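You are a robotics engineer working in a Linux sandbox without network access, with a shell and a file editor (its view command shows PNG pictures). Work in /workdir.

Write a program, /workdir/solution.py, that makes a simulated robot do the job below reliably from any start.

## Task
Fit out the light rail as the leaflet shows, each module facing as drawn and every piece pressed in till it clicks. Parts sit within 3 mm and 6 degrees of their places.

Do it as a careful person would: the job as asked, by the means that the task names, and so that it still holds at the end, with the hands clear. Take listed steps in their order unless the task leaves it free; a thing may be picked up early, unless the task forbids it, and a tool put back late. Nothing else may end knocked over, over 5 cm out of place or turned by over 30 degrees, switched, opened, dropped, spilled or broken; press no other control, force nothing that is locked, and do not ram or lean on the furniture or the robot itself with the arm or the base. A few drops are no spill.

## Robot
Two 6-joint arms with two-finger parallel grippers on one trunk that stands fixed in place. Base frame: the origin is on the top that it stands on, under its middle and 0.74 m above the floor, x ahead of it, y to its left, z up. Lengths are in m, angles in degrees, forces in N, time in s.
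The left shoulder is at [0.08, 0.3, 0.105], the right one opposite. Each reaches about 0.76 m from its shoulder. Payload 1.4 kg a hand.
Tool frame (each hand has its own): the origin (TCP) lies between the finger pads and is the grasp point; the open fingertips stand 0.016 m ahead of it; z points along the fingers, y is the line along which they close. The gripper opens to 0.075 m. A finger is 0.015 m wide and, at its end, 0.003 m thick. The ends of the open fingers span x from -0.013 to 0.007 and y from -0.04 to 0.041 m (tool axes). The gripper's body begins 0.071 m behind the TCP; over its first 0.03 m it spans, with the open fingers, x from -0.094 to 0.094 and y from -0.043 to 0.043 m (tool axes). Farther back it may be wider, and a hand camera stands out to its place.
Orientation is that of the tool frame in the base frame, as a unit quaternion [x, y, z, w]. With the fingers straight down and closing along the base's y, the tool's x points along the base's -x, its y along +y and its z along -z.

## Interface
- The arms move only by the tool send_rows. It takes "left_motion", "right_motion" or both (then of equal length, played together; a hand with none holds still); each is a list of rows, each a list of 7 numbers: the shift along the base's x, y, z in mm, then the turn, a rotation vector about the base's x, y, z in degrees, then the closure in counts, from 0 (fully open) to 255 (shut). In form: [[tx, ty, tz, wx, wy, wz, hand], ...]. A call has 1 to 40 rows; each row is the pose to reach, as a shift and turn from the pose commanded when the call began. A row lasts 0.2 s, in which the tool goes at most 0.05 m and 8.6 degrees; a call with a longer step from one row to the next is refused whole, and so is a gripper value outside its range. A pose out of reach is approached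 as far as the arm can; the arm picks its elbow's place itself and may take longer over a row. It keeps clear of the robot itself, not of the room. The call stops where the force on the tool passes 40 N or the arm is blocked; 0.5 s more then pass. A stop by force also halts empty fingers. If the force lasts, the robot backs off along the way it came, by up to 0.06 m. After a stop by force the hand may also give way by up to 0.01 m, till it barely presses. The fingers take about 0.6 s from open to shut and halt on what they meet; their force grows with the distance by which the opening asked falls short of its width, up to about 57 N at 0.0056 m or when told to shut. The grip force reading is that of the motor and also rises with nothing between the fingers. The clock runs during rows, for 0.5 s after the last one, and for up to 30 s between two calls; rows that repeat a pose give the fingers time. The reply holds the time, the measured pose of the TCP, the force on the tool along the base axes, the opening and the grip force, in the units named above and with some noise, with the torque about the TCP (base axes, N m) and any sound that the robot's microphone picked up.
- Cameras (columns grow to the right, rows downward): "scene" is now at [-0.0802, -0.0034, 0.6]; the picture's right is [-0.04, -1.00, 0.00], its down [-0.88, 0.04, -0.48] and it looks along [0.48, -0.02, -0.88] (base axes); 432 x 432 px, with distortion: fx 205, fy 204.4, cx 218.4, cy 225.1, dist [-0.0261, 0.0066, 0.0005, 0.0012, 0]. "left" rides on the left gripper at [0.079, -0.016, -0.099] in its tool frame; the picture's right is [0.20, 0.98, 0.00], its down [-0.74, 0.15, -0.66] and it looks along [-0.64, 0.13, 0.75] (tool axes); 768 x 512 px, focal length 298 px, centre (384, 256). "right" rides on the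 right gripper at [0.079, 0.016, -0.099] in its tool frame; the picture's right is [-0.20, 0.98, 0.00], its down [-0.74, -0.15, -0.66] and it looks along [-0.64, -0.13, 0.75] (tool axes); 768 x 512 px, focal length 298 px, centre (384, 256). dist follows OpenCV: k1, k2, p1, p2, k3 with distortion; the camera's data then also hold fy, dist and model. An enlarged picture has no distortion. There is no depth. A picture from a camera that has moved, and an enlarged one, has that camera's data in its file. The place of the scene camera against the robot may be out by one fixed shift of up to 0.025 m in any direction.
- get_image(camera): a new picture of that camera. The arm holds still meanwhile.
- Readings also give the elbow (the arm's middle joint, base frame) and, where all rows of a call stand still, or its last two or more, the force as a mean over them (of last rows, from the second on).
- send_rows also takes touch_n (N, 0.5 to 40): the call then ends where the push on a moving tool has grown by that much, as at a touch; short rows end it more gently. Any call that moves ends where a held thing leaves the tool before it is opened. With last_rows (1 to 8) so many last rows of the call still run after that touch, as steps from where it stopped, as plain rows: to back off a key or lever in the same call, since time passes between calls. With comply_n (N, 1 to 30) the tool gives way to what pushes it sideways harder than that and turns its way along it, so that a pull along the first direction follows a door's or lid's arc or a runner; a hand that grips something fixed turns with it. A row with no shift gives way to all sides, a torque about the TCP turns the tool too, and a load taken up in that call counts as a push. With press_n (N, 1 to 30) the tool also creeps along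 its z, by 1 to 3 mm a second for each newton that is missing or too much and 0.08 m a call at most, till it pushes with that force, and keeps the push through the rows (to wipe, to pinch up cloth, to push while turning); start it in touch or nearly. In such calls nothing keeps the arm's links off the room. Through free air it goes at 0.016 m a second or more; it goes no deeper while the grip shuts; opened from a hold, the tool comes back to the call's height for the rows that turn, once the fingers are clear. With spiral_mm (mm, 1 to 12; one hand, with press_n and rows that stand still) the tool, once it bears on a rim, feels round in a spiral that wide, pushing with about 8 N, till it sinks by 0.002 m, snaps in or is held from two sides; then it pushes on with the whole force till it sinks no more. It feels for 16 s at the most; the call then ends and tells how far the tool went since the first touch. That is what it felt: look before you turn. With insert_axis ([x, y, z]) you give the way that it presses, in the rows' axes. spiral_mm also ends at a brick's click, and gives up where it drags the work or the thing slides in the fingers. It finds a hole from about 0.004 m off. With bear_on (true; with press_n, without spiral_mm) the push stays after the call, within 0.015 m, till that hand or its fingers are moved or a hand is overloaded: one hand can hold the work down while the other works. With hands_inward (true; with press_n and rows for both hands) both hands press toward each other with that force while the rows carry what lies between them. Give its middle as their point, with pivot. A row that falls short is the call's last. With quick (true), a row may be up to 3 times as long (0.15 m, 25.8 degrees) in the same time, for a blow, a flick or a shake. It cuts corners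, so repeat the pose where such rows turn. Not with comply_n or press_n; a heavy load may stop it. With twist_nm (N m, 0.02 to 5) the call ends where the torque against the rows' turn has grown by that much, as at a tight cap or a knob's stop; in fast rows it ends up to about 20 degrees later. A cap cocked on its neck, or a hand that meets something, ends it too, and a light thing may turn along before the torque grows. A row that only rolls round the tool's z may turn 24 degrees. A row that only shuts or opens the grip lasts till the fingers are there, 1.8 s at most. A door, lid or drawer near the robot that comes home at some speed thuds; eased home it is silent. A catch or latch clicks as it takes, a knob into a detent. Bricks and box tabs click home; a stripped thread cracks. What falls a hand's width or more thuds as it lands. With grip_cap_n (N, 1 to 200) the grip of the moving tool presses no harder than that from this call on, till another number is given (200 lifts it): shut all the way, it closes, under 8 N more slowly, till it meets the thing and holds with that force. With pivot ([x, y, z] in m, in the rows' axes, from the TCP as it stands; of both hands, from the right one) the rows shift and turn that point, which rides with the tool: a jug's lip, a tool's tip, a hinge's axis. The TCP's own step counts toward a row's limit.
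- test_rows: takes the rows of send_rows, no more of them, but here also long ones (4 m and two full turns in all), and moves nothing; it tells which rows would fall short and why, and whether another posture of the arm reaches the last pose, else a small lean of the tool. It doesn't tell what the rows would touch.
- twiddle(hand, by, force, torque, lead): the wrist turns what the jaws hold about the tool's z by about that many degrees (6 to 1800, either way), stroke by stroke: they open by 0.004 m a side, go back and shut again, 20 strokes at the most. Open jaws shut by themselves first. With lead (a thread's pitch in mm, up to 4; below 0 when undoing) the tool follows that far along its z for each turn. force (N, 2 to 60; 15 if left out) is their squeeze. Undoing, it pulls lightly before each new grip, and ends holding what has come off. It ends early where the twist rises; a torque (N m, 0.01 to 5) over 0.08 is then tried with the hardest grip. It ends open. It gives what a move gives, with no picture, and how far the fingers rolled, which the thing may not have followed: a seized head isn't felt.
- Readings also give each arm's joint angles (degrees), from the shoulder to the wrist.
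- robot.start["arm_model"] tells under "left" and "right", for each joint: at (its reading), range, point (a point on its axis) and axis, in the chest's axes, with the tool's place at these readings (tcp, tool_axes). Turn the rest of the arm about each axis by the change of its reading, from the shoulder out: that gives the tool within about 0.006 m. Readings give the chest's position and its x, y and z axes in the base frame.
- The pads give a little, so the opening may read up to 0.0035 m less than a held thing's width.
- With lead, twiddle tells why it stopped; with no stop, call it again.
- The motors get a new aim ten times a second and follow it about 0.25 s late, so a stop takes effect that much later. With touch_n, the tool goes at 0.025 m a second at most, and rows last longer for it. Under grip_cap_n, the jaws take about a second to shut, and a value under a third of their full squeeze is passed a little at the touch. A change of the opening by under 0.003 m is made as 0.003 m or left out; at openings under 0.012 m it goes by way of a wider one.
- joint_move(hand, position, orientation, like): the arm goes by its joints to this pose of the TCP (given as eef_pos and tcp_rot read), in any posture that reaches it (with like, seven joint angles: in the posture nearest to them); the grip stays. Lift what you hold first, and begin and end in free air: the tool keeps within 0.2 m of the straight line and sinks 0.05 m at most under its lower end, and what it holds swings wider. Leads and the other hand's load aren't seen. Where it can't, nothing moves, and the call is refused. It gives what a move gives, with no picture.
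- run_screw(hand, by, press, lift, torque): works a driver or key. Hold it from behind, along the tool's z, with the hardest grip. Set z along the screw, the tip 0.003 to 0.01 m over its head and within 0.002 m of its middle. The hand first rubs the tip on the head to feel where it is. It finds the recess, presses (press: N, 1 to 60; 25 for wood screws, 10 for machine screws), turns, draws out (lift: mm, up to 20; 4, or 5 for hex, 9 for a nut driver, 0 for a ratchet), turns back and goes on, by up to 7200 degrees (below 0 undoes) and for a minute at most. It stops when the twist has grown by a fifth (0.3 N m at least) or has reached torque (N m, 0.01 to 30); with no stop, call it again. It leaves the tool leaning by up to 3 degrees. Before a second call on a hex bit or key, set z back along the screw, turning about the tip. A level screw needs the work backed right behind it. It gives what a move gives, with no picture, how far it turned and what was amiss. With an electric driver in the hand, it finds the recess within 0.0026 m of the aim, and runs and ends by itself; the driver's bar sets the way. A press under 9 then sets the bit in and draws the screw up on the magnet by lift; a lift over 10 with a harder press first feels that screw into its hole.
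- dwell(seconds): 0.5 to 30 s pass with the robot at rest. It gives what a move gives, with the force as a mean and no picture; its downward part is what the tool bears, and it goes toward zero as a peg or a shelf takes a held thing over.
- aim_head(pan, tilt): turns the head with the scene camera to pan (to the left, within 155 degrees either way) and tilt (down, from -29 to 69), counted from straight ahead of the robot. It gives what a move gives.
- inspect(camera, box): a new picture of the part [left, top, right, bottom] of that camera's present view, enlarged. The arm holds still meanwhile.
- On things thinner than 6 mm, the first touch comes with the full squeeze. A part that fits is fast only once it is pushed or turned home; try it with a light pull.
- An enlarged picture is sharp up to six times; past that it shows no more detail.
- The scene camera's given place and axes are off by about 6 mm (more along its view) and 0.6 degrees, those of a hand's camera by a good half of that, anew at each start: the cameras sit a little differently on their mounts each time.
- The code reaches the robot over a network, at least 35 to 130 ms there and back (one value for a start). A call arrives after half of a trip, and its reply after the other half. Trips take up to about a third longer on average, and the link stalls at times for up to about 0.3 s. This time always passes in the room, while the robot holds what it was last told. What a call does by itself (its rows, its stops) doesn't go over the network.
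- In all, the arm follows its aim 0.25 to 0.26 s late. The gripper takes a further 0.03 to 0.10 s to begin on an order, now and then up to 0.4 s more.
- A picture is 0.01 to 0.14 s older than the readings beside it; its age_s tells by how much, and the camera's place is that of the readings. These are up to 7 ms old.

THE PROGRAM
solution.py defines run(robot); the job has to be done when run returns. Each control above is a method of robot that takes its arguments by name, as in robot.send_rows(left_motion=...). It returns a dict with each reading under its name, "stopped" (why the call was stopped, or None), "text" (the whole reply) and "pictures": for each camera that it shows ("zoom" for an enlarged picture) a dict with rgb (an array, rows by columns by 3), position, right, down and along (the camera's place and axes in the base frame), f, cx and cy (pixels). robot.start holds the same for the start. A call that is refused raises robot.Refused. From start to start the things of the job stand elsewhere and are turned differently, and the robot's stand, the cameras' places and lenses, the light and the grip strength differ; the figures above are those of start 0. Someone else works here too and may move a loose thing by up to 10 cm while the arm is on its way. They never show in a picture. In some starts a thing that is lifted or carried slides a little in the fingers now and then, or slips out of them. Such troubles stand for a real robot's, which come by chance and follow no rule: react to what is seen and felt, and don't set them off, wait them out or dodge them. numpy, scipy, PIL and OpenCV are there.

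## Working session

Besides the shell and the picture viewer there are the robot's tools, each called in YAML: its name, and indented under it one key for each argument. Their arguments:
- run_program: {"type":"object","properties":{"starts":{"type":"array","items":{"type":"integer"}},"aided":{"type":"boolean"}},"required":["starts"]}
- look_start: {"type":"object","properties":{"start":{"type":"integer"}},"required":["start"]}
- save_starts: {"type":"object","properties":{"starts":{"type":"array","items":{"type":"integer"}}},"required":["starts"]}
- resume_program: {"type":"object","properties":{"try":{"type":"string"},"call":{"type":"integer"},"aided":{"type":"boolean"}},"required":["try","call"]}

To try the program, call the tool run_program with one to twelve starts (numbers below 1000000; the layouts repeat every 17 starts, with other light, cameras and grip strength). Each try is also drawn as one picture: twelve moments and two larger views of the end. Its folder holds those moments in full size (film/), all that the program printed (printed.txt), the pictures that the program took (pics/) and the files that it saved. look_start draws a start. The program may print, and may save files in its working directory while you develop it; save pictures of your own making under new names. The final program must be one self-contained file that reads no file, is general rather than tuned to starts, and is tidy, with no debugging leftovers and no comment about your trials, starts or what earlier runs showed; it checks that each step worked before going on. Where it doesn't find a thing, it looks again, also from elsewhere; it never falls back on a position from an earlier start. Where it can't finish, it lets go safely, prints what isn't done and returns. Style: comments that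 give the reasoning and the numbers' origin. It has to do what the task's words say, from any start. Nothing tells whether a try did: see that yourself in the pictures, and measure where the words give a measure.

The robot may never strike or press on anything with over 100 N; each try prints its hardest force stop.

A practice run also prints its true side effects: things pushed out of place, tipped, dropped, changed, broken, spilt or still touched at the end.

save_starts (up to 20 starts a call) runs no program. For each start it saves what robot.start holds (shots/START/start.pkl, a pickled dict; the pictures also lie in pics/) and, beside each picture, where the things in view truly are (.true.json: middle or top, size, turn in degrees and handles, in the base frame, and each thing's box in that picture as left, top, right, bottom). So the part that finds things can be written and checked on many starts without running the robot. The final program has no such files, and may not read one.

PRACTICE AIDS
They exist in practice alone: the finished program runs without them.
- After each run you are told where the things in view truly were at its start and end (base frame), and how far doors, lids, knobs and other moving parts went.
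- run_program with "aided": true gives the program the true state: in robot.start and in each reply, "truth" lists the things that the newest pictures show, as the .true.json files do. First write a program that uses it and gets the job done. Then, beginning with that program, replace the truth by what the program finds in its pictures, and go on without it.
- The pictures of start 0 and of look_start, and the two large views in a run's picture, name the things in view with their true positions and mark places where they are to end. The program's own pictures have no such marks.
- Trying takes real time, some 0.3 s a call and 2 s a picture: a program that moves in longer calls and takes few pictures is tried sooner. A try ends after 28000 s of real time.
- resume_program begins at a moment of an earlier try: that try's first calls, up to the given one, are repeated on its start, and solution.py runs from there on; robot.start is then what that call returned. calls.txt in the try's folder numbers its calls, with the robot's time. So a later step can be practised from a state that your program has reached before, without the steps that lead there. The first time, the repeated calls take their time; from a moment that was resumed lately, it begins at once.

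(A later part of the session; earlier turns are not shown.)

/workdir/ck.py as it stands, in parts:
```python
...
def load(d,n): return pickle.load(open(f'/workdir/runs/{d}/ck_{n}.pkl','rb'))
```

View /workdir/runs/060_start320/film.png

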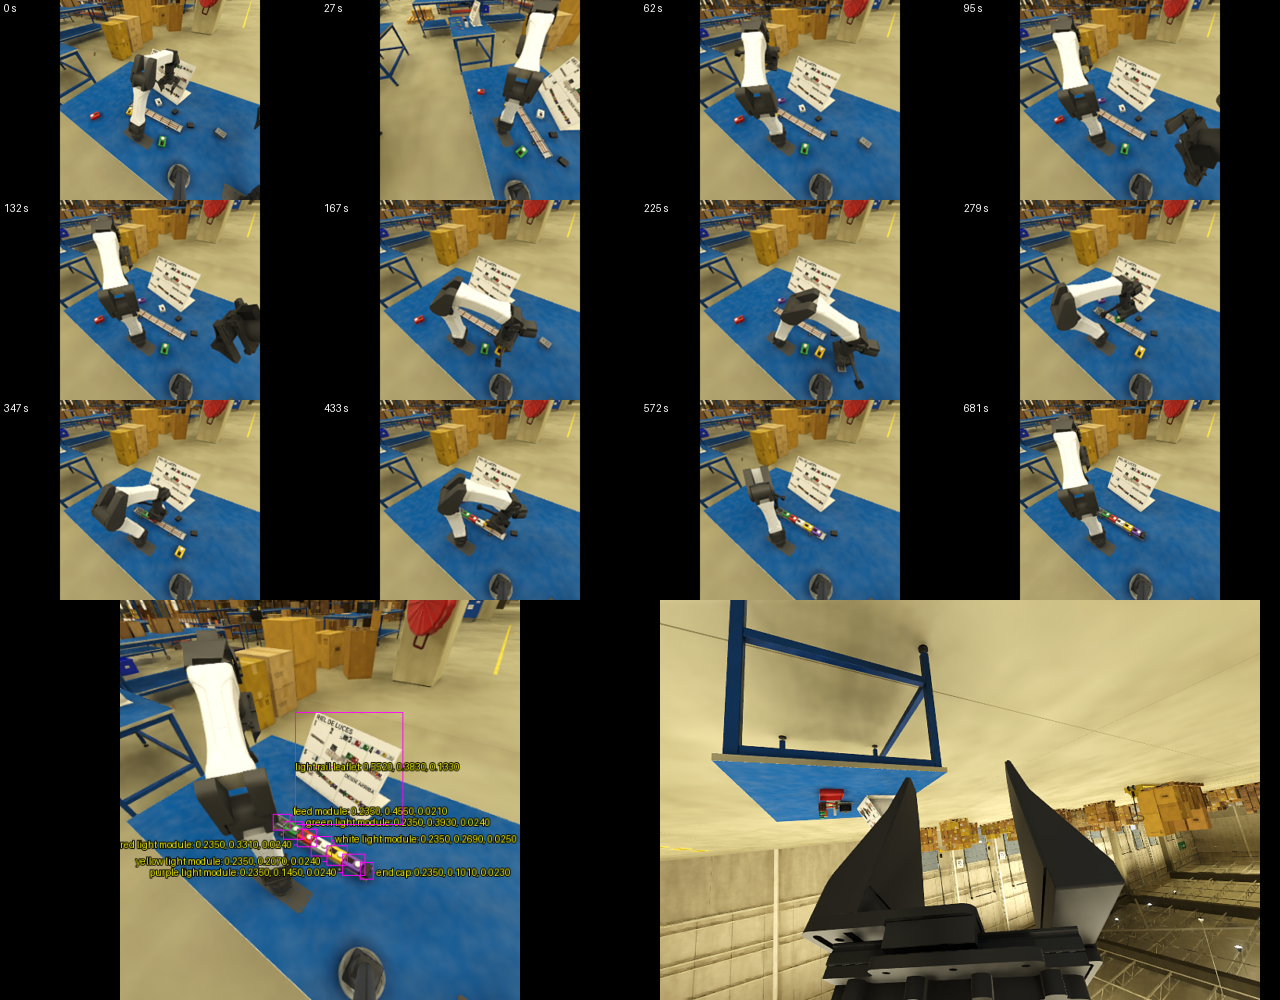

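```bash
cd /workdir && sed -n 1200,1800p solution.py
```

```text
    def look_at(self, point, radius):
        way = point - PAN_AXIS
        out = norm(way[:2]) - 0.082          # the camera sits so far ahead of the pan axis
        return self.look(np.clip(heading(way), -150, 150), np.degrees(np.arctan2(-way[2], out)),
                         max(np.degrees(np.arctan2(radius, np.hypot(out, way[2]))), 9))

    def sweep(self):
        """Pictures that cover the bench as far as the arms reach."""
        return [self.look(*tile, 27) for tile in ((-75, 53), (-25, 53), (0, 88), (25, 53), (75, 53))]


# ------------------------------------------------------------------ finding things anywhere

CELL = 0.005
GRID = np.stack(np.broadcast_arrays(np.arange(-0.35, 0.95, CELL)[:, None],
                                    np.arange(-0.95, 0.95, CELL), 0.0), -1)
REACH = np.min([norm(GRID - foot[:3, 3]) for foot in FEET.values()], 0)     # from the nearer arm's foot


def from_above(pictures, colour, height):
    """A colour's map, laid on a level plane; not a number where no picture shows that plane."""
    maps = np.array([picture.read(colour, GRID + height * Z) for picture in pictures])
    seen = np.isfinite(maps).sum(0)
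    return (np.nansum(maps, 0) / np.where(seen, seen, np.nan)).astype(np.float32)


def on_grid(grid_map, P):
    return sample(grid_map, (P[..., 1::-1] - GRID[0, 0, 1::-1]) / CELL)


def smoothed(grid_map, size):
    return cv2.blur(np.nan_to_num(grid_map), (round(size / CELL),) * 2)


def bench_map(pictures):
    """1 on the bench top, which is convex. The thin blue legs of other benches are left out."""
    blue = (smoothed(from_above(pictures, "bench", 0), 0.06) > 0.85).astype(np.uint8)
    _, labels, stats, _ = cv2.connectedComponentsWithStats(cv2.dilate(blue, np.ones((33, 33))))
    top = cv2.dilate(blue * (labels == 1 + np.argmax(stats[1:, cv2.CC_STAT_AREA])), np.ones((9, 9)))
    return cv2.fillConvexPoly(np.zeros(blue.shape, np.float32), cv2.convexHull(cv2.findNonZero(top)), 1)


def paper_rays(pictures, bench_top):
    """For each picture: its eye, some rays, and their worth, which is 1 for paper and -1 for bench
    or floor. The floor is a yellower white than the paper, and there is more of it. Paper in the
    shade is as yellow, but whatever shows in front of the bench can't be floor."""
    draw, views, tints, inside = np.random.default_rng(0), [], [], smoothed(bench_top, 0.11)
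    for picture in pictures:
        uv = draw.uniform(1, len(picture.rgb) - 2, (2500, 2))
        rays = np.c_[(uv - picture.centre) / picture.f, np.ones(len(uv))] @ picture.T[:3, :3].T
        (r, g, b), bench = sample(picture.rgb, uv).T, sample(picture.map("bench"), uv)
        tint, bright = b / (r + 5), (np.minimum(r, g) > 80) & (g > 0.8 * r)
        on_top = on_grid(inside, picture.eye - rays * picture.eye[2] / np.minimum(rays[:, 2:], -0.01)) > 0.99
        views.append((picture.eye, rays, bench, np.where(on_top, np.inf, tint), bright))
        tints.append(tint[bright & (bench < 0.1)])
    floor = np.nanmedian(np.concatenate(tints))
    for eye, rays, bench, tint, bright in views:
        worth = np.nan_to_num(bright * (1 - bench) * (2 * ramp(tint / floor, 1.08, 1.2) - 1) - bench)
        telling = abs(worth) > 0.3
        yield eye[None].astype(np.float32), rays[telling].astype(np.float32), worth[telling]


def guess_leaflet(pictures, bench_top):
    """The pose at which the board and its foot cover the most paper and the least bench and floor."""
    views = list(paper_rays(pictures, bench_top))
    sheets = (Leaflet.board @ pose(turn(0, 90)), norm(Leaflet.up) / 2), (np.eye(4), -BOARD_FOOT[1])

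    def score(poses, step=1):
        total = 0
        for eye, rays, worth in views:
            hit = False
            for sheet, half in sheets:
                T = inv(poses @ sheet).astype(np.float32)
                start, way = apply(T, eye), T[:, :3, :3] @ rays[::step].T
                far = -start[..., 2] / (way[:, 2] + 1e-9)
                hit = hit | ((far > 0) & (abs(start[..., 0] + far * way[:, 0]) < BOARD_HALF)
                             & (abs(start[..., 1] + far * way[:, 1]) < half))
            total += step * (hit @ worth[::step])
        return total

    spots = GRID[::9, ::9].reshape(-1, 3)
    spots = spots[on_grid(smoothed(from_above(pictures, "bench", 0), 0.5), spots) > 0.05]
    seeds = [flat(spots[:, 0], spots[:, 1], yaw) for yaw in range(0, 360, 15)]
    seeds = np.array([poses[np.argmax(score(poses, 6))] for poses in seeds])
    cover, basin = variance([25, 25, 6], [0.01, 0.01, 7]), variance(60, 25)
    found = np.array([evolve(lambda poses, _: score(poses, 2) / 4, T, cover, basin)
                      for T in seeds[np.argsort(-score(seeds, 6))[:8]]])
    scores = score(found)
    return found[np.argmax(scores)] if scores.max() > 40 else None


def guess_rail(pictures, rail, bench_top, blockers):
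    """First a strip of copper and white with bench on both sides, then the pattern along it."""
    copper, white, bench = (from_above(pictures, c, FLOOR) for c in ("copper", "white", "bench"))
    copper, white = smoothed(copper, 0.02), smoothed(white, 0.02)
    strip = np.sqrt(np.minimum(copper, 0.25) * white) * ramp(smoothed(bench, 0.12), 0.1, 0.3)
    strip *= smoothed(bench_top, 0.07) > 0.99        # in warm light, the floor beside the bench has both colours
    seeds = GRID.reshape(-1, 3)[np.argsort(-strip.ravel())[:240:4]]
    poses = flat(seeds[:, :1], seeds[:, 1:2], np.arange(0, 180, 2)).reshape(-1, 1, 4, 4)
    poses = (poses @ pose(t=np.outer(np.arange(-0.18, 0.19, 0.03), X))).reshape(-1, 4, 4)
    middle = apply(poses, line(-0.19 * X, 0.19 * X, 16))
    score = np.nansum(on_grid(strip, middle) - 0.3 * on_grid(bench, middle), 1)
    T = poses[np.argmax(score)]
    views = [(picture, visible_edges(rail, T, picture, blockers)) for picture in pictures]
    views = [view for view in views if likeness(*view, T[None])[1][0] > 20]

    def match(poses, progress):
        blur = round(1.2 * (1 - progress))
        return sum(likeness(*view, poses, blur)[0] for view in views)

    # The camera's unknown height shows as a shift of the rail along the line of sight.
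    ray = T[:3, 3] - pictures[0].eye
    found = [evolve(match, T @ shift(x) @ pose(t=T[:3, :3].T @ ray / ray[2] * z),
                    variance([15, 4, 2], [0.2, 0.2, 1.2]), variance(3, 1))
             for x in (-0.04, 0, 0.04) for z in (-0.02, 0, 0.02)] if views else []
    if not found:
        return None
    found = np.array(found)
    return found[np.argmax(match(found, 1))]


def patches(pictures, part, known, bench_top):
    """Middles of patches of the part's colour and size that have bench all around them, the
    likeliest first, each with the picture that shows it. Known things count neither way."""
    ring = (abs(norm(np.mgrid[-13:14, -13:14].T) * CELL - 0.056) < 0.008).astype(np.float32)
    found, kept = [], []
    for picture in pictures:
        uv, covered = picture.pixels(GRID + 0.015 * Z), picture.covered(known)
        colour, bench = (sample(np.where(covered, np.nan, picture.map(c)), uv) for c in (part.colour, "bench"))
        picture.maps.clear()      # to spare memory
        around, seen = (cv2.filter2D(np.nan_to_num(m), -1, ring / ring.sum()) for m in (bench, 1 + 0 * bench))
        score = smoothed(colour, 0.025 if part.is_cap else 0.045) * ramp(around / (seen + 0.08), 0.45, 0.85)
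        peaks = (score == cv2.dilate(score, np.ones((7, 7)))) & (score > 0.1) & (REACH < 0.8) & (bench_top > 0)
        found += [(value, point + 0.015 * Z, picture) for value, point in zip(score[peaks], GRID[peaks])]
    found.sort(key=lambda entry: -entry[0])
    for value, point, picture in found:
        if value > found[0][0] / 2 and all(norm(point - other) > 0.03 for other, _ in kept):
            kept.append((point, picture))
    return kept[:4]


def match_lying(picture, part, middle, blockers):
    """The best pose of a part that lies in the usual way near there, and how well it matches (0 to 1)."""
    offsets = pose(t=np.mgrid[-3:4, -3:4, :1].reshape(3, -1).T * 0.004)
    blur = round(0.0015 * picture.f / norm(middle - picture.eye))
    cover = variance(abs(part.usual_face.T @ [3, 3, 1]), abs(part.usual_face.T @ [0.3, 0.3, 8]))
    tried, results = [], []
    for yaw in range(0, 180 if part.is_cap else 360, 15):
        T = part.resting(part.usual_face, *middle[:2], yaw)
        total, count = likeness(picture, visible_edges(part, T, picture, blockers), offsets @ T, blur)
        tried.append(((total / (count + 15)).max(), (offsets @ T)[np.argmax(total / (count + 15))]))
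    for _ in range(5):
        _, T = max(tried, key=lambda entry: entry[0])
        tried = [entry for entry in tried if norm(gap(entry[1], T)[3:]) > np.radians(35)] or tried
        fit = Fit([picture], part, search(picture, part, T, cover, blockers), cover, blockers)
        total, count = likeness(picture, visible_edges(part, fit.T, picture, blockers), fit.T[None])
        results.append((fit.share * total[0] / (count[0] + 15), part.laid_flat(fit.T)))
    picture.maps.clear()          # to spare memory
    return max(results, key=lambda result: result[0])


def fallen_poses(pictures, part, middle, known):
    """Different poses, at any tilt and up to 3 cm from there, in which the part's box covers the
    most of its colour and the least of others. Forty of them climb side by side."""
    draw, views = np.random.default_rng(0), []
    for picture in pictures:
        P = middle + np.mgrid[-15:16, -15:16].reshape(2, -1).T * 0.004 @ picture.T[:3, :2].T
        worth = picture.read(part.colour, P, round(0.001 * picture.f / norm(middle - picture.eye))) - 0.35
        if part.colour in NEUTRAL:          # known things have these colours, too
            worth = np.where(sample(picture.covered(known), picture.pixels(P), 0), np.minimum(worth, 0.2), worth)
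        views.append((picture.eye[None], (P - picture.eye).T, np.nan_to_num(worth)))

    def score(poses, step=1):
        T, total = inv(poses), 3000 * np.minimum(poses[:, 2, 3] - part.lowest(poses[:, :3, :3]) + 0.001, 0)
        for eye, rays, worth in views:
            slowness = 1 / (T[:, :3, :3] @ rays[:, ::step] + 1e-9)
            halfway, reach = -np.swapaxes(apply(T, eye), 1, 2) * slowness, part.half[:, None] * abs(slowness)
            total += step * (((halfway - reach).max(1) < (halfway + reach).min(1)) @ worth[::step])
        return total

    poses = pose(Rotation.from_quat(draw.normal(size=(3000, 4))).as_matrix(),
                 middle * [1, 1, 0] + draw.uniform([-0.03, -0.03, 0.01], [0.03, 0.03, 0.055], (3000, 3)))
    poses = poses[np.argsort(-score(poses, 3))[:40]]
    for width in 0.85 ** np.arange(14):
        steps = draw.normal(size=(40, 16, 6)) * width * spread(4, 14) * (np.arange(16) > 0)[:, None]
        tries = poses[:, None] @ nudge(steps.reshape(-1, 6)).reshape(40, 16, 4, 4)
        poses = np.array([some[np.argmax(score(some))] for some in tries])
    kept = []
    for T in poses[np.argsort(-score(poses))]:
        if all(norm(gap(T @ np.array(FLIPS), other)[:, 3:]).min() > np.radians(20) for other in kept):
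            kept.append(T)
    return kept[:5]


def match_fallen(pictures, part, middle, known):
    """Of those poses and their flips, the one with which the most edges agree: a fit for each picture."""
    cover = variance(2, 4)
    return max(([Fit([picture], part, search(picture, part, T @ flip, cover, known, on_bench=False), cover, known)
                 for picture in pictures]
                for T in fallen_poses(pictures, part, middle, known) for flip in FLIPS[:1 if part.is_cap else 4]),
               key=lambda fits: sum(fit.count - fit.misses for fit in fits))


# ------------------------------------------------------------------ keeping clear

def box_distance(P, T, half):
    beyond = abs(apply(inv(T), P)) - half
    return norm(np.maximum(beyond, 0)) + np.minimum(beyond.max(-1), 0)


def ball_distance(some, others):
    P, Q = some[..., :3], np.swapaxes(others[..., :3], -1, -2)
    squares = (P ** 2).sum(-1)[..., None] - 2 * P @ Q + (Q ** 2).sum(-2)[..., None, :]
    return (np.sqrt(abs(squares)) - others[..., None, :, 3]).min(-1, initial=1)


def padded_hand(side, opening):
    """With a margin: 1.5 mm for the fingers, 4 mm for the bulk, whose place is less well known."""
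    fingers, bulk = hand_balls(side, opening)
    return np.vstack([bulk + [0, 0, 0, 0.004], fingers + [0, 0, 0, 0.0015]])


class Room:
    """All that one arm has to keep clear of while the other is parked, but for some things."""

    def __init__(self, world, arm, *but):
        self.arm, self.foot, self.bench = arm, arm.foot, world.bench
        self.feet = [each.foot for each in world.arms]
        self.boxes = world.boxes(*but) + [(T, FOOT_PLATE) for T in self.feet]
        other = world.other(arm)
        self.balls = np.vstack([TRUNK_BALLS + [0, 0, 0, 0.005],
                                other.balls(other.parked, FULL_OPENING) + [0, 0, 0, 0.015]])

    def clearance(self, q, opening, load=None, bench=True):
        """Metres to spare in each posture of a stack. A load is given as balls in the tool's frame."""
        frames, hand = arm_frames(self.foot, q), padded_hand(self.arm.side, opening)
        hand = placed(frames[-1], hand if load is None else np.vstack([hand, load]))
        links = [placed(T, some + [0, 0, 0, 0.002]) for T, some in zip(frames, LINK_BALLS)]
        body = np.concatenate([hand, *links], 1)
        points = body[..., :3].reshape(-1, 3)
        near = points[:, 2] + (0 if bench else 1)
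        for T, half in self.boxes:
            k = norm(points - T[:3, 3]) < norm(half) + 0.09
            near[k] = np.minimum(near[k], box_distance(points[k], T, half))
        others = self.balls[(abs(self.balls[:, :3] - np.clip(self.balls[:, :3], points.min(0), points.max(0)))
                             < 0.12).all(1)]
        near = np.minimum(near.reshape(body.shape[:2]), ball_distance(body, others))
        foot = np.broadcast_to(placed(self.foot, FOOT_BALLS), (len(q), 3, 4))
        own = np.min([ball_distance(hand, np.concatenate([links[0][:, ::2], foot], 1)),
                      *(box_distance(hand[..., :3], T, FOOT_GUARD) for T in self.feet)], 0) - hand[..., 3]
        return np.minimum((near - body[..., 3]).min(1), own.min(1))

    def blinded(self, T):
        """For each tool pose of a stack, whether something is between the camera and the fingers."""
        P = apply(T, line(self.arm.mount[:3, 3], (0, 0, 0), 10))
        return np.any([box_distance(P, *box).min(1) < 0 for box in self.boxes], 0)

    def route(self, start, goal, opening, load=None):
        """Corners of a way in joint space, or None. Either end may first draw up toward the parked
        posture. The way should be short and keep 30 mm clear, since a moving arm cuts corners;
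        a load should stay over the bench."""
        def drawn_up(q):
            return q + np.outer([0, 0.15, 0.3, 0.6, 1], [0, 1, 1, 1, 1, 0] * (PARKED - q))
< truncated lines 265-324 >
...), y, z], out * (part.half - inset)) @ shift(z=-PAD)
                              for y in (across, -across)]
                    costs += [cost + 0.2 * (k != 1)] * 2
        if isinstance(part.spot, Hold):
            poses.append(inv(part.spot.in_tool()))
            costs.append(0.4)
        self.poses, self.costs = np.array(poses), np.array(costs)
        across, pads = abs(self.poses[:, :3, 1]).round(), apply(self.poses, [PAD * Z])[:, 0]
        self.widths = 2 * across @ part.half
        self.openings = np.minimum(self.widths + SPARE, FULL_OPENING)
        # To be pressed straight in, it has to be held across its width, at the middle of its top.
        self.seats = ((across[:, 1] == 1) & (abs(pads[:, 0]) < part.half[0] / 2) & (pads[:, 2] > 0)
                      & (-self.poses[:, 2, 2] > np.cos(np.radians(38))))
        if isinstance(part.spot, Hold) and part.spot.doubtful:       # the bench has to set it straight
            self.seats[-1] = False


def hover(T, straight_up=False):
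    """The pose from which a tool pose is approached: half way between above and behind it."""
    way = Z if straight_up else unit(Z - T[..., :3, 2])
    return pose(T[..., :3, :3], T[..., :3, 3] + HOVER * way)


def tightness(spare):
    """The cost of having so little room."""
    return np.where(spare > 0, 1.5 * ramp(spare, 0.01, 0) ** 2, np.inf)


def bench_costs(T):
    """What speaks against these tool poses anywhere on the bench: tilt, and nearness to its top."""
    hand = placed(T, padded_hand("left", 0.05))
    spare = np.where(abs(T[:, 2, 1]) < 0.6, (hand[..., 2] - hand[..., 3]).min(-1), 0)
    return tightness(spare - 0.002) + np.arccos(np.clip(-T[:, 2, 2], -1, 1)) ** 2


def reach_costs(arm, T, least, straight_up=False):
    """What speaks against them for an arm: joints near their limits, and a nearly straight elbow,
    with which a millimetre of reach is degrees of the joints and their play is hard to foresee."""
    q = inverse(arm.foot, T)
    left = np.minimum(arm.slack(q), arm.slack(inverse(arm.foot, hover(T, straight_up))))
    return np.where(left > least, ramp(left, 22, 0) ** 2 + 3 * ramp(q[..., 2], 55, 21) ** 2, np.inf)


class Move:
    """One carry: an arm takes the part by a grasp and brings it to its seat or to a pose."""

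    def __init__(self, planner, column, goal, seats, cost):
        a, g = divmod(column, len(planner.grasps.poses))
        self.part, self.arm = planner.part, planner.world.arms[a]
        self.grasp, self.width = planner.grasps.poses[g], planner.grasps.widths[g]
        self.opening, self.goal, self.seats, self.cost = planner.grasps.openings[g], goal, seats, cost


class Planner:
    """Costs are tables with a row for each arm and a column for each grasp."""

    def __init__(self, world, part, *ignored):
        self.world, self.part, self.grasps = world, part, Grasps(part)
        self.rooms = [Room(world, arm, part, *ignored) for arm in world.arms]

    def checked(self, T, least, allowed=True, seated=False):
        """The costs of having the tool at the poses T, one for each grasp, with all that is near.
        Every joint has to stay so many degrees from its limits."""
        table = np.tile(np.where(allowed, bench_costs(T), np.inf), (2, 1))
        openings = self.grasps.widths + SEAT_SPARE if seated else self.grasps.openings
        for side, tool in self.part.failures:
            off = gap(tool, T)
            table[list(SIDE).index(side)] += 1.6 * (norm(off[:, :3]) < 0.03) * ramp(norm(off[:, 3:]), 0.5, 0)
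        for costs, room in zip(table, self.rooms):
            k = costs < np.inf
            costs[k] += reach_costs(room.arm, T[k], least, seated) + 1.5 * room.blinded(T[k])
            for opening in set(openings):
                k = (costs < np.inf) & (openings == opening)
                if k.any():
                    low, high = T[k], hover(T[k], seated)
                    q = inverse(room.foot, np.vstack([low, low + (high - low) / 3, high]))
                    costs[k] += tightness(room.clearance(q, opening, bench=False).reshape(3, -1).min(0))
        return table

    def seat_costs(self):
        """A cap goes in either way round."""
        seat = self.world.rail.spot.T @ self.part.seat()
        self.seats = np.array([seat, seat @ pose(turn(2, 180))][:1 + self.part.is_cap])
        return np.array([self.checked(seat @ self.grasps.poses, 5, self.grasps.seats, True)
                         for seat in self.seats])

    def set_down(self, face):
        """For each grasp, the part's pose when it is let go to lie on this face, and the cost of
        its lean. Where the hand would meet the bench, the part stands on an edge and tips over
        by half the angle at most from which it would fall the other way."""
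        part, G = self.part, self.grasps.poses
        poses, costs = np.tile(part.resting(face, 0, 0, 0), (len(G), 1, 1)), np.full(len(G), np.inf)
        axis, leans = G[:, :3, 1] @ face.T, np.full(len(G), np.inf)
        tipping = np.degrees(np.arctan2(abs(np.cross(axis, Z) @ face) @ part.half, abs(face[2]) @ part.half))
        for lean in (24, -24, 16, -16, 8, -8, 0):
            R = Rotation.from_rotvec(lean * axis, degrees=True).as_matrix() @ face
            T = pose(R, np.outer(part.lowest(R), Z))
            cost = bench_costs(T @ G) + (abs(lean) / 16)
            k = (cost < costs) & (abs(axis[:, 2]) < 0.1) & (abs(lean) <= tipping / 2)
            poses[k], costs[k], leans[k] = T[k], cost[k], abs(lean) / 16
        return poses, costs, leans

    def free_spots(self):
        """Points of the bench, 6 cm apart, that are well within reach and have room for the part."""
        points = GRID[::12, ::12].reshape(-1, 3)
        points = points[on_grid(smoothed(self.world.bench, 0.14), points) > 0.95]
        reach = on_grid(REACH.astype(np.float32), points)
        points = points[(reach > 0.17) & (reach < 0.52) & (norm(points) > 0.13)]
        for T, half in self.rooms[0].boxes:
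            points = points[box_distance(points + 0.02 * Z, T, half) > 0.055]
        return points

    def take_costs(self):
        """Nothing is left to choose for a part that is in a hand."""
        spot = self.part.spot
        if isinstance(spot, Hold):
            table = np.full((2, len(self.grasps.poses)), np.inf)
            table[self.world.arms.index(spot.arm), -1] = 0
            return table
        return self.checked(spot.T @ self.grasps.poses, 1) + self.grasps.costs

    def plan(self):
        """The first move of the cheapest way to the part's seat, or None. If its top couldn't be
        seen where it lies, it has to go elsewhere first."""
        if not self.part.way_known:
            return self.aside()
        take, seating = self.take_costs(), self.seat_costs()
        direct = (take + seating).reshape(len(seating), -1)
        if direct.min() > 3.5 and take.min() < np.inf and seating.min() < np.inf:
            move = self.by_way_of_bench(take, seating.min(0))
            if move and move.cost < direct.min():
                return move
        seat, column = np.unravel_index(np.argmin(direct), direct.shape)
        return Move(self, column, self.seats[seat], True, direct.min()) if direct.min() < np.inf else None

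    def aside(self):
        """A move to a free spot of the bench, from which the part can be taken well; or None."""
        return self.by_way_of_bench(self.take_costs(), np.zeros((2, len(self.grasps.poses))))

    def stations(self):
        """All the ways to put the part down, and for each the costs of doing so and of taking it up
        again, by reach alone. Nothing is laid on its top, which would press a module's button."""
        grasps, points, up = self.grasps, self.free_spots(), self.part.spot.T[2, :3]
        faces = [UPRIGHT] + [face for face in (*ON_END, *ON_SIDE) if face[2] @ up > 0.4 or up[2] < -0.4]
        spots = flat(points[:, :1], points[:, 1:2], np.arange(0, 360, 30)).reshape(-1, 1, 4, 4)
        stations, puts, takes = [], [], []
        for face in faces:
            leaning, costs, leans = self.set_down(face)
            stations += [(spot[0], leaning, leans) for spot in spots]
            put = np.full((len(spots), 2, len(costs)), np.inf, np.float32)
            k = np.flatnonzero(costs < np.inf)
            for a, room in enumerate(self.rooms):
                near = np.flatnonzero(norm(spots[:, 0, :3, 3] - room.foot[:3, 3]) < 0.58)
                for some in np.array_split(near, 10):
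                    tools = spots[some] @ (leaning @ grasps.poses)[k]
                    put[some[:, None], a, k] = costs[k] + reach_costs(room.arm, tools, 7)
            puts.append(put + STOP_COST + UNCHECKED_COST)
            takes.append(put + np.float32(np.where(leans == 0, grasps.costs + UNCHECKED_COST, np.inf)))
        return stations, np.vstack(puts), np.vstack(takes)

    def by_way_of_bench(self, take, seating):
        """Value iteration over the stations, for up to four stops. Only the stations on the best way
        are checked against what is near, until that way holds up."""
        (stations, puts, takes), grasps, verified = self.stations(), self.grasps, set()
        columns = np.flatnonzero((takes < np.inf).any(0) | (take < np.inf))
        puts, takes = (table.reshape(len(stations), take.size)[:, columns] for table in (puts, takes))
        take, seating = take.ravel()[columns], seating.ravel()[columns]
        for _ in range(150 if puts.size else 0):
            holding, lying = [seating], []          # the costs still to come, by the number of stops
            for _ in range(4):
                lying.append((takes + holding[-1]).min(1))
                holding.append((puts + lying[-1][:, None]).min(0))
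                if min((take + costs).min() for costs in holding[1:]) < 3 * len(holding):
                    break
            stops = 1 + np.argmin([(take + costs).min() for costs in holding[1:]])
            first = g = np.argmin(take + holding[stops])
            cost, way = take[g] + holding[stops][g], []
            if cost == np.inf:
                return None
            for n in reversed(range(stops)):
                way.append(np.argmin(puts[:, g] + lying[n]))
                g = np.argmin(takes[way[-1]] + holding[n])
            if verified.issuperset(way):
                spot, leaning, _ = stations[way[0]]
                return Move(self, columns[first], spot @ leaning[columns[first] % len(leaning)], False, cost)
            for s in set(way) - verified:
                spot, leaning, leans = stations[s]
                put = self.checked(spot @ leaning @ grasps.poses, 7, leans < np.inf) + leans
                puts[s] = put.ravel()[columns] + STOP_COST
                takes[s] = (put + np.where(leans == 0, grasps.costs, np.inf)).ravel()[columns]
                verified.add(s)
        return None


# ------------------------------------------------------------------ the world

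def view_quality(P):
    """For points in a hand camera's frame: more the nearer they are, and nothing unless they are in
    the upper half of its picture. The fingers fill the lower half."""
    x, y, z = np.moveaxis(P, -1, 0)
    return ((abs(x) < 1.1 * z) & (y < -0.05 * z) & (y > -0.75 * z)) / np.maximum(z, 0.3)


class World:
    """The robot, the things, and what is known of where they are."""

    def __init__(self, robot):
        self.link, self.estimate = Link(robot), Estimate()
        self.head = Head(self.link, self.estimate)
        self.arms = [Arm(self.link, self.estimate, side) for side in SIDE]
        self.parts = [Part(*entry) for entry in BUILD]
        self.rail, self.leaflet = Rail(self.parts), Leaflet()
        self.bench, self.surveyed, self.draw = None, False, np.random.default_rng(0)

    def other(self, arm):
        return self.arms[arm is self.arms[0]]

    def where(self, thing):
        if thing in self.rail.fitted():
            return self.rail.spot.T @ thing.in_rail
        return thing.spot.T if thing.spot else None

    def boxes(self, *but):
        return [box for thing in (*self.parts, self.rail, self.leaflet)
                if thing not in but and self.where(thing) is not None
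                for box in thing.boxes(self.where(thing))]

    def held(self):
        """The part that is in a hand, if any. The arms take turns, so there is never a second."""
        return next((part for part in self.parts if isinstance(part.spot, Hold)), None)

    def missing(self):
        return [part for part in self.parts if self.where(part) is None]

    # -------------------------------------------------------------- moving about

    def go(self, arm, q):
        """Takes an arm to these joint angles by a clear way, with the other arm out of it."""
        if abs(q - arm.q).max() < 2:
            return
        if abs(q - arm.parked).max() > 0:
            self.park(self.other(arm))
        part = self.held()
        load = part.balls(part.spot.in_tool()) if part and part.spot.arm is arm else None
        corners = Room(self, arm, part).route(arm.q, q, arm.opening, load)
        if corners is None:
            raise Setback(f"the {arm.side} arm has no clear way")
        arm.travel(corners)

    def park(self, *arms):
        for arm in arms:
            self.go(arm, arm.parked)

    def viewpoint(self, point, distance, facing=Z, cone=70):
        """The arm and the joint angles for a good view of a point from about this way, within so
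        many degrees, and from that distance or as near as can be."""
        draw, best = self.draw, (None, None, np.inf)
        ways = unit(draw.normal(size=(6000, 3)) * cone / 70 + facing + 0.7 * Z * cone / 70)
        ways = ways[(ways[:, 2] > 0.45) & (ways @ facing > np.cos(np.radians(cone)))]
        far = distance * np.exp(draw.uniform(0, 1.2, len(ways)))
        right = unit(np.cross(ways, draw.normal(size=ways.shape)))
        # The fingers fill the lower half of the picture, so the point goes in the upper one.
        cameras = (pose(np.stack([right, np.cross(right, ways), -ways], -1), point + far[:, None] * ways)
                   @ pose(turn(0, -20)))
        hiding = [box for box in self.boxes() if box_distance(point, *box) > 0.006]
        for arm in self.arms:
            q = inverse(arm.foot, cameras @ inv(arm.mount))
            costs = 2 * np.log(far / distance) - np.log(ways @ facing) + abs(q - arm.q).max(1) / 300
            costs += 0.5 * (not self.other(arm).is_parked)
            costs += draw.uniform(0, 0.3, len(q))          # so a second look is from elsewhere
            k = np.flatnonzero(arm.slack(q) > 4)
            k = k[np.argsort(costs[k])[:150]]
            if len(k):
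                room = Room(self, arm)
                k = k[room.clearance(q[k], arm.opening) > 0.035]
            for n in k:
                # The robot is blanked out of pictures, so it mustn't be close behind the point either.
                sight_line = balls(line(point + 0.015 * Z - 0.15 * ways[n], cameras[n, :3, 3], 40), 0)
```

```bash
cd /workdir && python - <<'E'
import json,glob,numpy as np
from PIL import Image
P=np.array([0.235,0.499,0.023])
out=[]
for f in sorted(glob.glob('runs/060_start320/pics/*.json'))[-45:]:
    d=json.load(open(f))
    if 'position' not in d: print(f,d.keys()); continue
    R=np.array([d['right'],d['down'],d['along']]); C=R@(P-np.array(d['position']))
    im=Image.open(f[:-5]+'.png')
    uv=np.array([d['cx'],d['cy']])+d['f']*C[:2]/C[2]
    print(f.split('/')[-1],im.size,uv.round(),round(C[2],3))
E
tail -90 runs/060_start320/calls.txt | tr '\n' ';'
```

```text
362_left.json (768, 512) [ 203. 1284.] -0.084
364_left.json (768, 512) [ 214. 1259.] -0.086
366_left.json (768, 512) [ 202. 1288.] -0.084
369_left.json (768, 512) [ 212. 1207.] -0.089
379_left.json (768, 512) [679. 153.] 0.311
380_zoom.json (768, 512) [1611.  212.] 0.311
383_left.json (768, 512) [571. 533.] 0.248
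385_left.json (768, 512) [593. 581.] 0.226
387_left.json (768, 512) [617. 641.] 0.203
389_left.json (768, 512) [622. 641.] 0.202
391_left.json (768, 512) [618. 645.] 0.201
394_left.json (768, 512) [573. 548.] 0.244
397_left.json (768, 512) [2162.  301.] 0.073
403_left.json (768, 512) [2228.  303.] 0.07
405_left.json (768, 512) [1353.   73.] 0.135
407_left.json (768, 512) [1484.   93.] 0.118
409_left.json (768, 512) [1711.   98.] 0.098
411_left.json (768, 512) [1694.  111.] 0.1
414_left.json (768, 512) [1348.   74.] 0.135
416_left.json (768, 512) [370. 167.] 0.18
418_left.json (768, 512) [376. 173.] 0.17
422_left.json (768, 512) [376. 194.] 0.151
425_left.json (768, 512) [375. 206.] 0.147
435_left.json (768, 512) [921. 229.] 0.252
436_zoom.json (768, 512) [2759.  546.] 0.253
439_left.json (768, 512) [2503. 2014.] -0.047
440_zoom.json (768, 512) [9502. 8140.] -0.047
445_left.json (768, 512) [860. 406.] 0.259
447_left.json (768, 512) [905. 439.] 0.236
449_left.json (768, 512) [963. 478.] 0.214
452_left.json (768, 512) [860. 419.] 0.256
454_left.json (768, 512) [2109.  312.] 0.075
460_left.json (768, 512) [2253.  336.] 0.069
462_left.json (768, 512) [1393.   40.] 0.129
465_left.json (768, 512) [1511.   70.] 0.116
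467_left.json (768, 512) [1744.   74.] 0.096
469_left.json (768, 512) [1765.   79.] 0.095
471_left.json (768, 512) [1797.   67.] 0.092
474_left.json (768, 512) [1372.   49.] 0.132
476_left.json (768, 512) [ 176. 1496.] -0.085
478_left.json (768, 512) [ 201. 1354.] -0.092
481_left.json (768, 512) [ 227. 1111.] -0.112
483_left.json (768, 512) [ 235. 1103.] -0.114
485_left.json (768, 512) [ 233. 1101.] -0.114
488_left.json (768, 512) [ 239. 1056.] -0.119
363 553.4 s get_image;364 555.1 s send_rows;365 555.2 s get_image;366 556.9 s send_rows;367 556.9 s get_image;368 558.6 s send_rows;369 558.7 s get_image;370 559.9 s send_rows;371 561.7 s send_rows;372 561.8 s get_image;373 567.5 s send_rows;374 567.6 s get_image;375 569.4 s send_rows;376 569.5 s get_image;377 571.7 s send_rows;378 573.3 s send_rows;379 573.4 s get_image;380 576.1 s send_rows;381 577.5 s send_rows;382 577.6 s get_image;383 579.1 s send_rows;384 580.5 s send_rows;385 582.1 s send_rows;386 583.5 s send_rows;387 584.9 s send_rows;388 586.3 s send_rows;389 587.5 s send_rows;390 589.3 s send_rows;391 593.8 s send_rows;392 593.9 s get_image;393 594.1 s inspect;394 599.5 s send_rows;395 601.1 s send_rows;396 601.1 s get_image;397 601.3 s inspect;398 604.1 s send_rows;399 609.2 s send_rows;400 611.2 s send_rows;401 611.3 s get_image;402 613.0 s send_rows;403 613.1 s get_image;404 614.7 s send_rows;405 614.8 s get_image;406 616.3 s send_rows;407 618.1 s send_rows;408 618.1 s get_image;409 623.8 s send_rows;410 623.8 s get_image;411 625.9 s send_rows;412 627.7 s send_rows;413 628.7 s send_rows;414 629.9 s send_rows;415 631.7 s send_rows;416 631.8 s get_image;417 635.0 s send_rows;418 635.1 s get_image;419 636.8 s send_rows;420 636.9 s get_image;421 638.5 s send_rows;422 638.7 s get_image;423 640.3 s send_rows;424 640.4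 s get_image;425 642.0 s send_rows;426 642.1 s get_image;427 643.4 s send_rows;428 645.2 s send_rows;429 645.3 s get_image;430 648.9 s send_rows;431 649.0 s get_image;432 650.9 s send_rows;433 651.0 s get_image;434 653.2 s send_rows;435 654.8 s send_rows;436 654.9 s get_image;437 657.1 s send_rows;438 657.2 s get_image;439 659.4 s send_rows;440 659.5 s get_image;441 662.4 s send_rows;442 663.8 s send_rows;443 663.9 s get_image;444 666.0 s send_rows;445 667.4 s send_rows;446 668.8 s send_rows;447 670.1 s send_rows;448 671.3 s send_rows;449 672.5 s send_rows;450 674.4 s send_rows;451 679.7 s send_rows;452 681.1 s send_rows;
```

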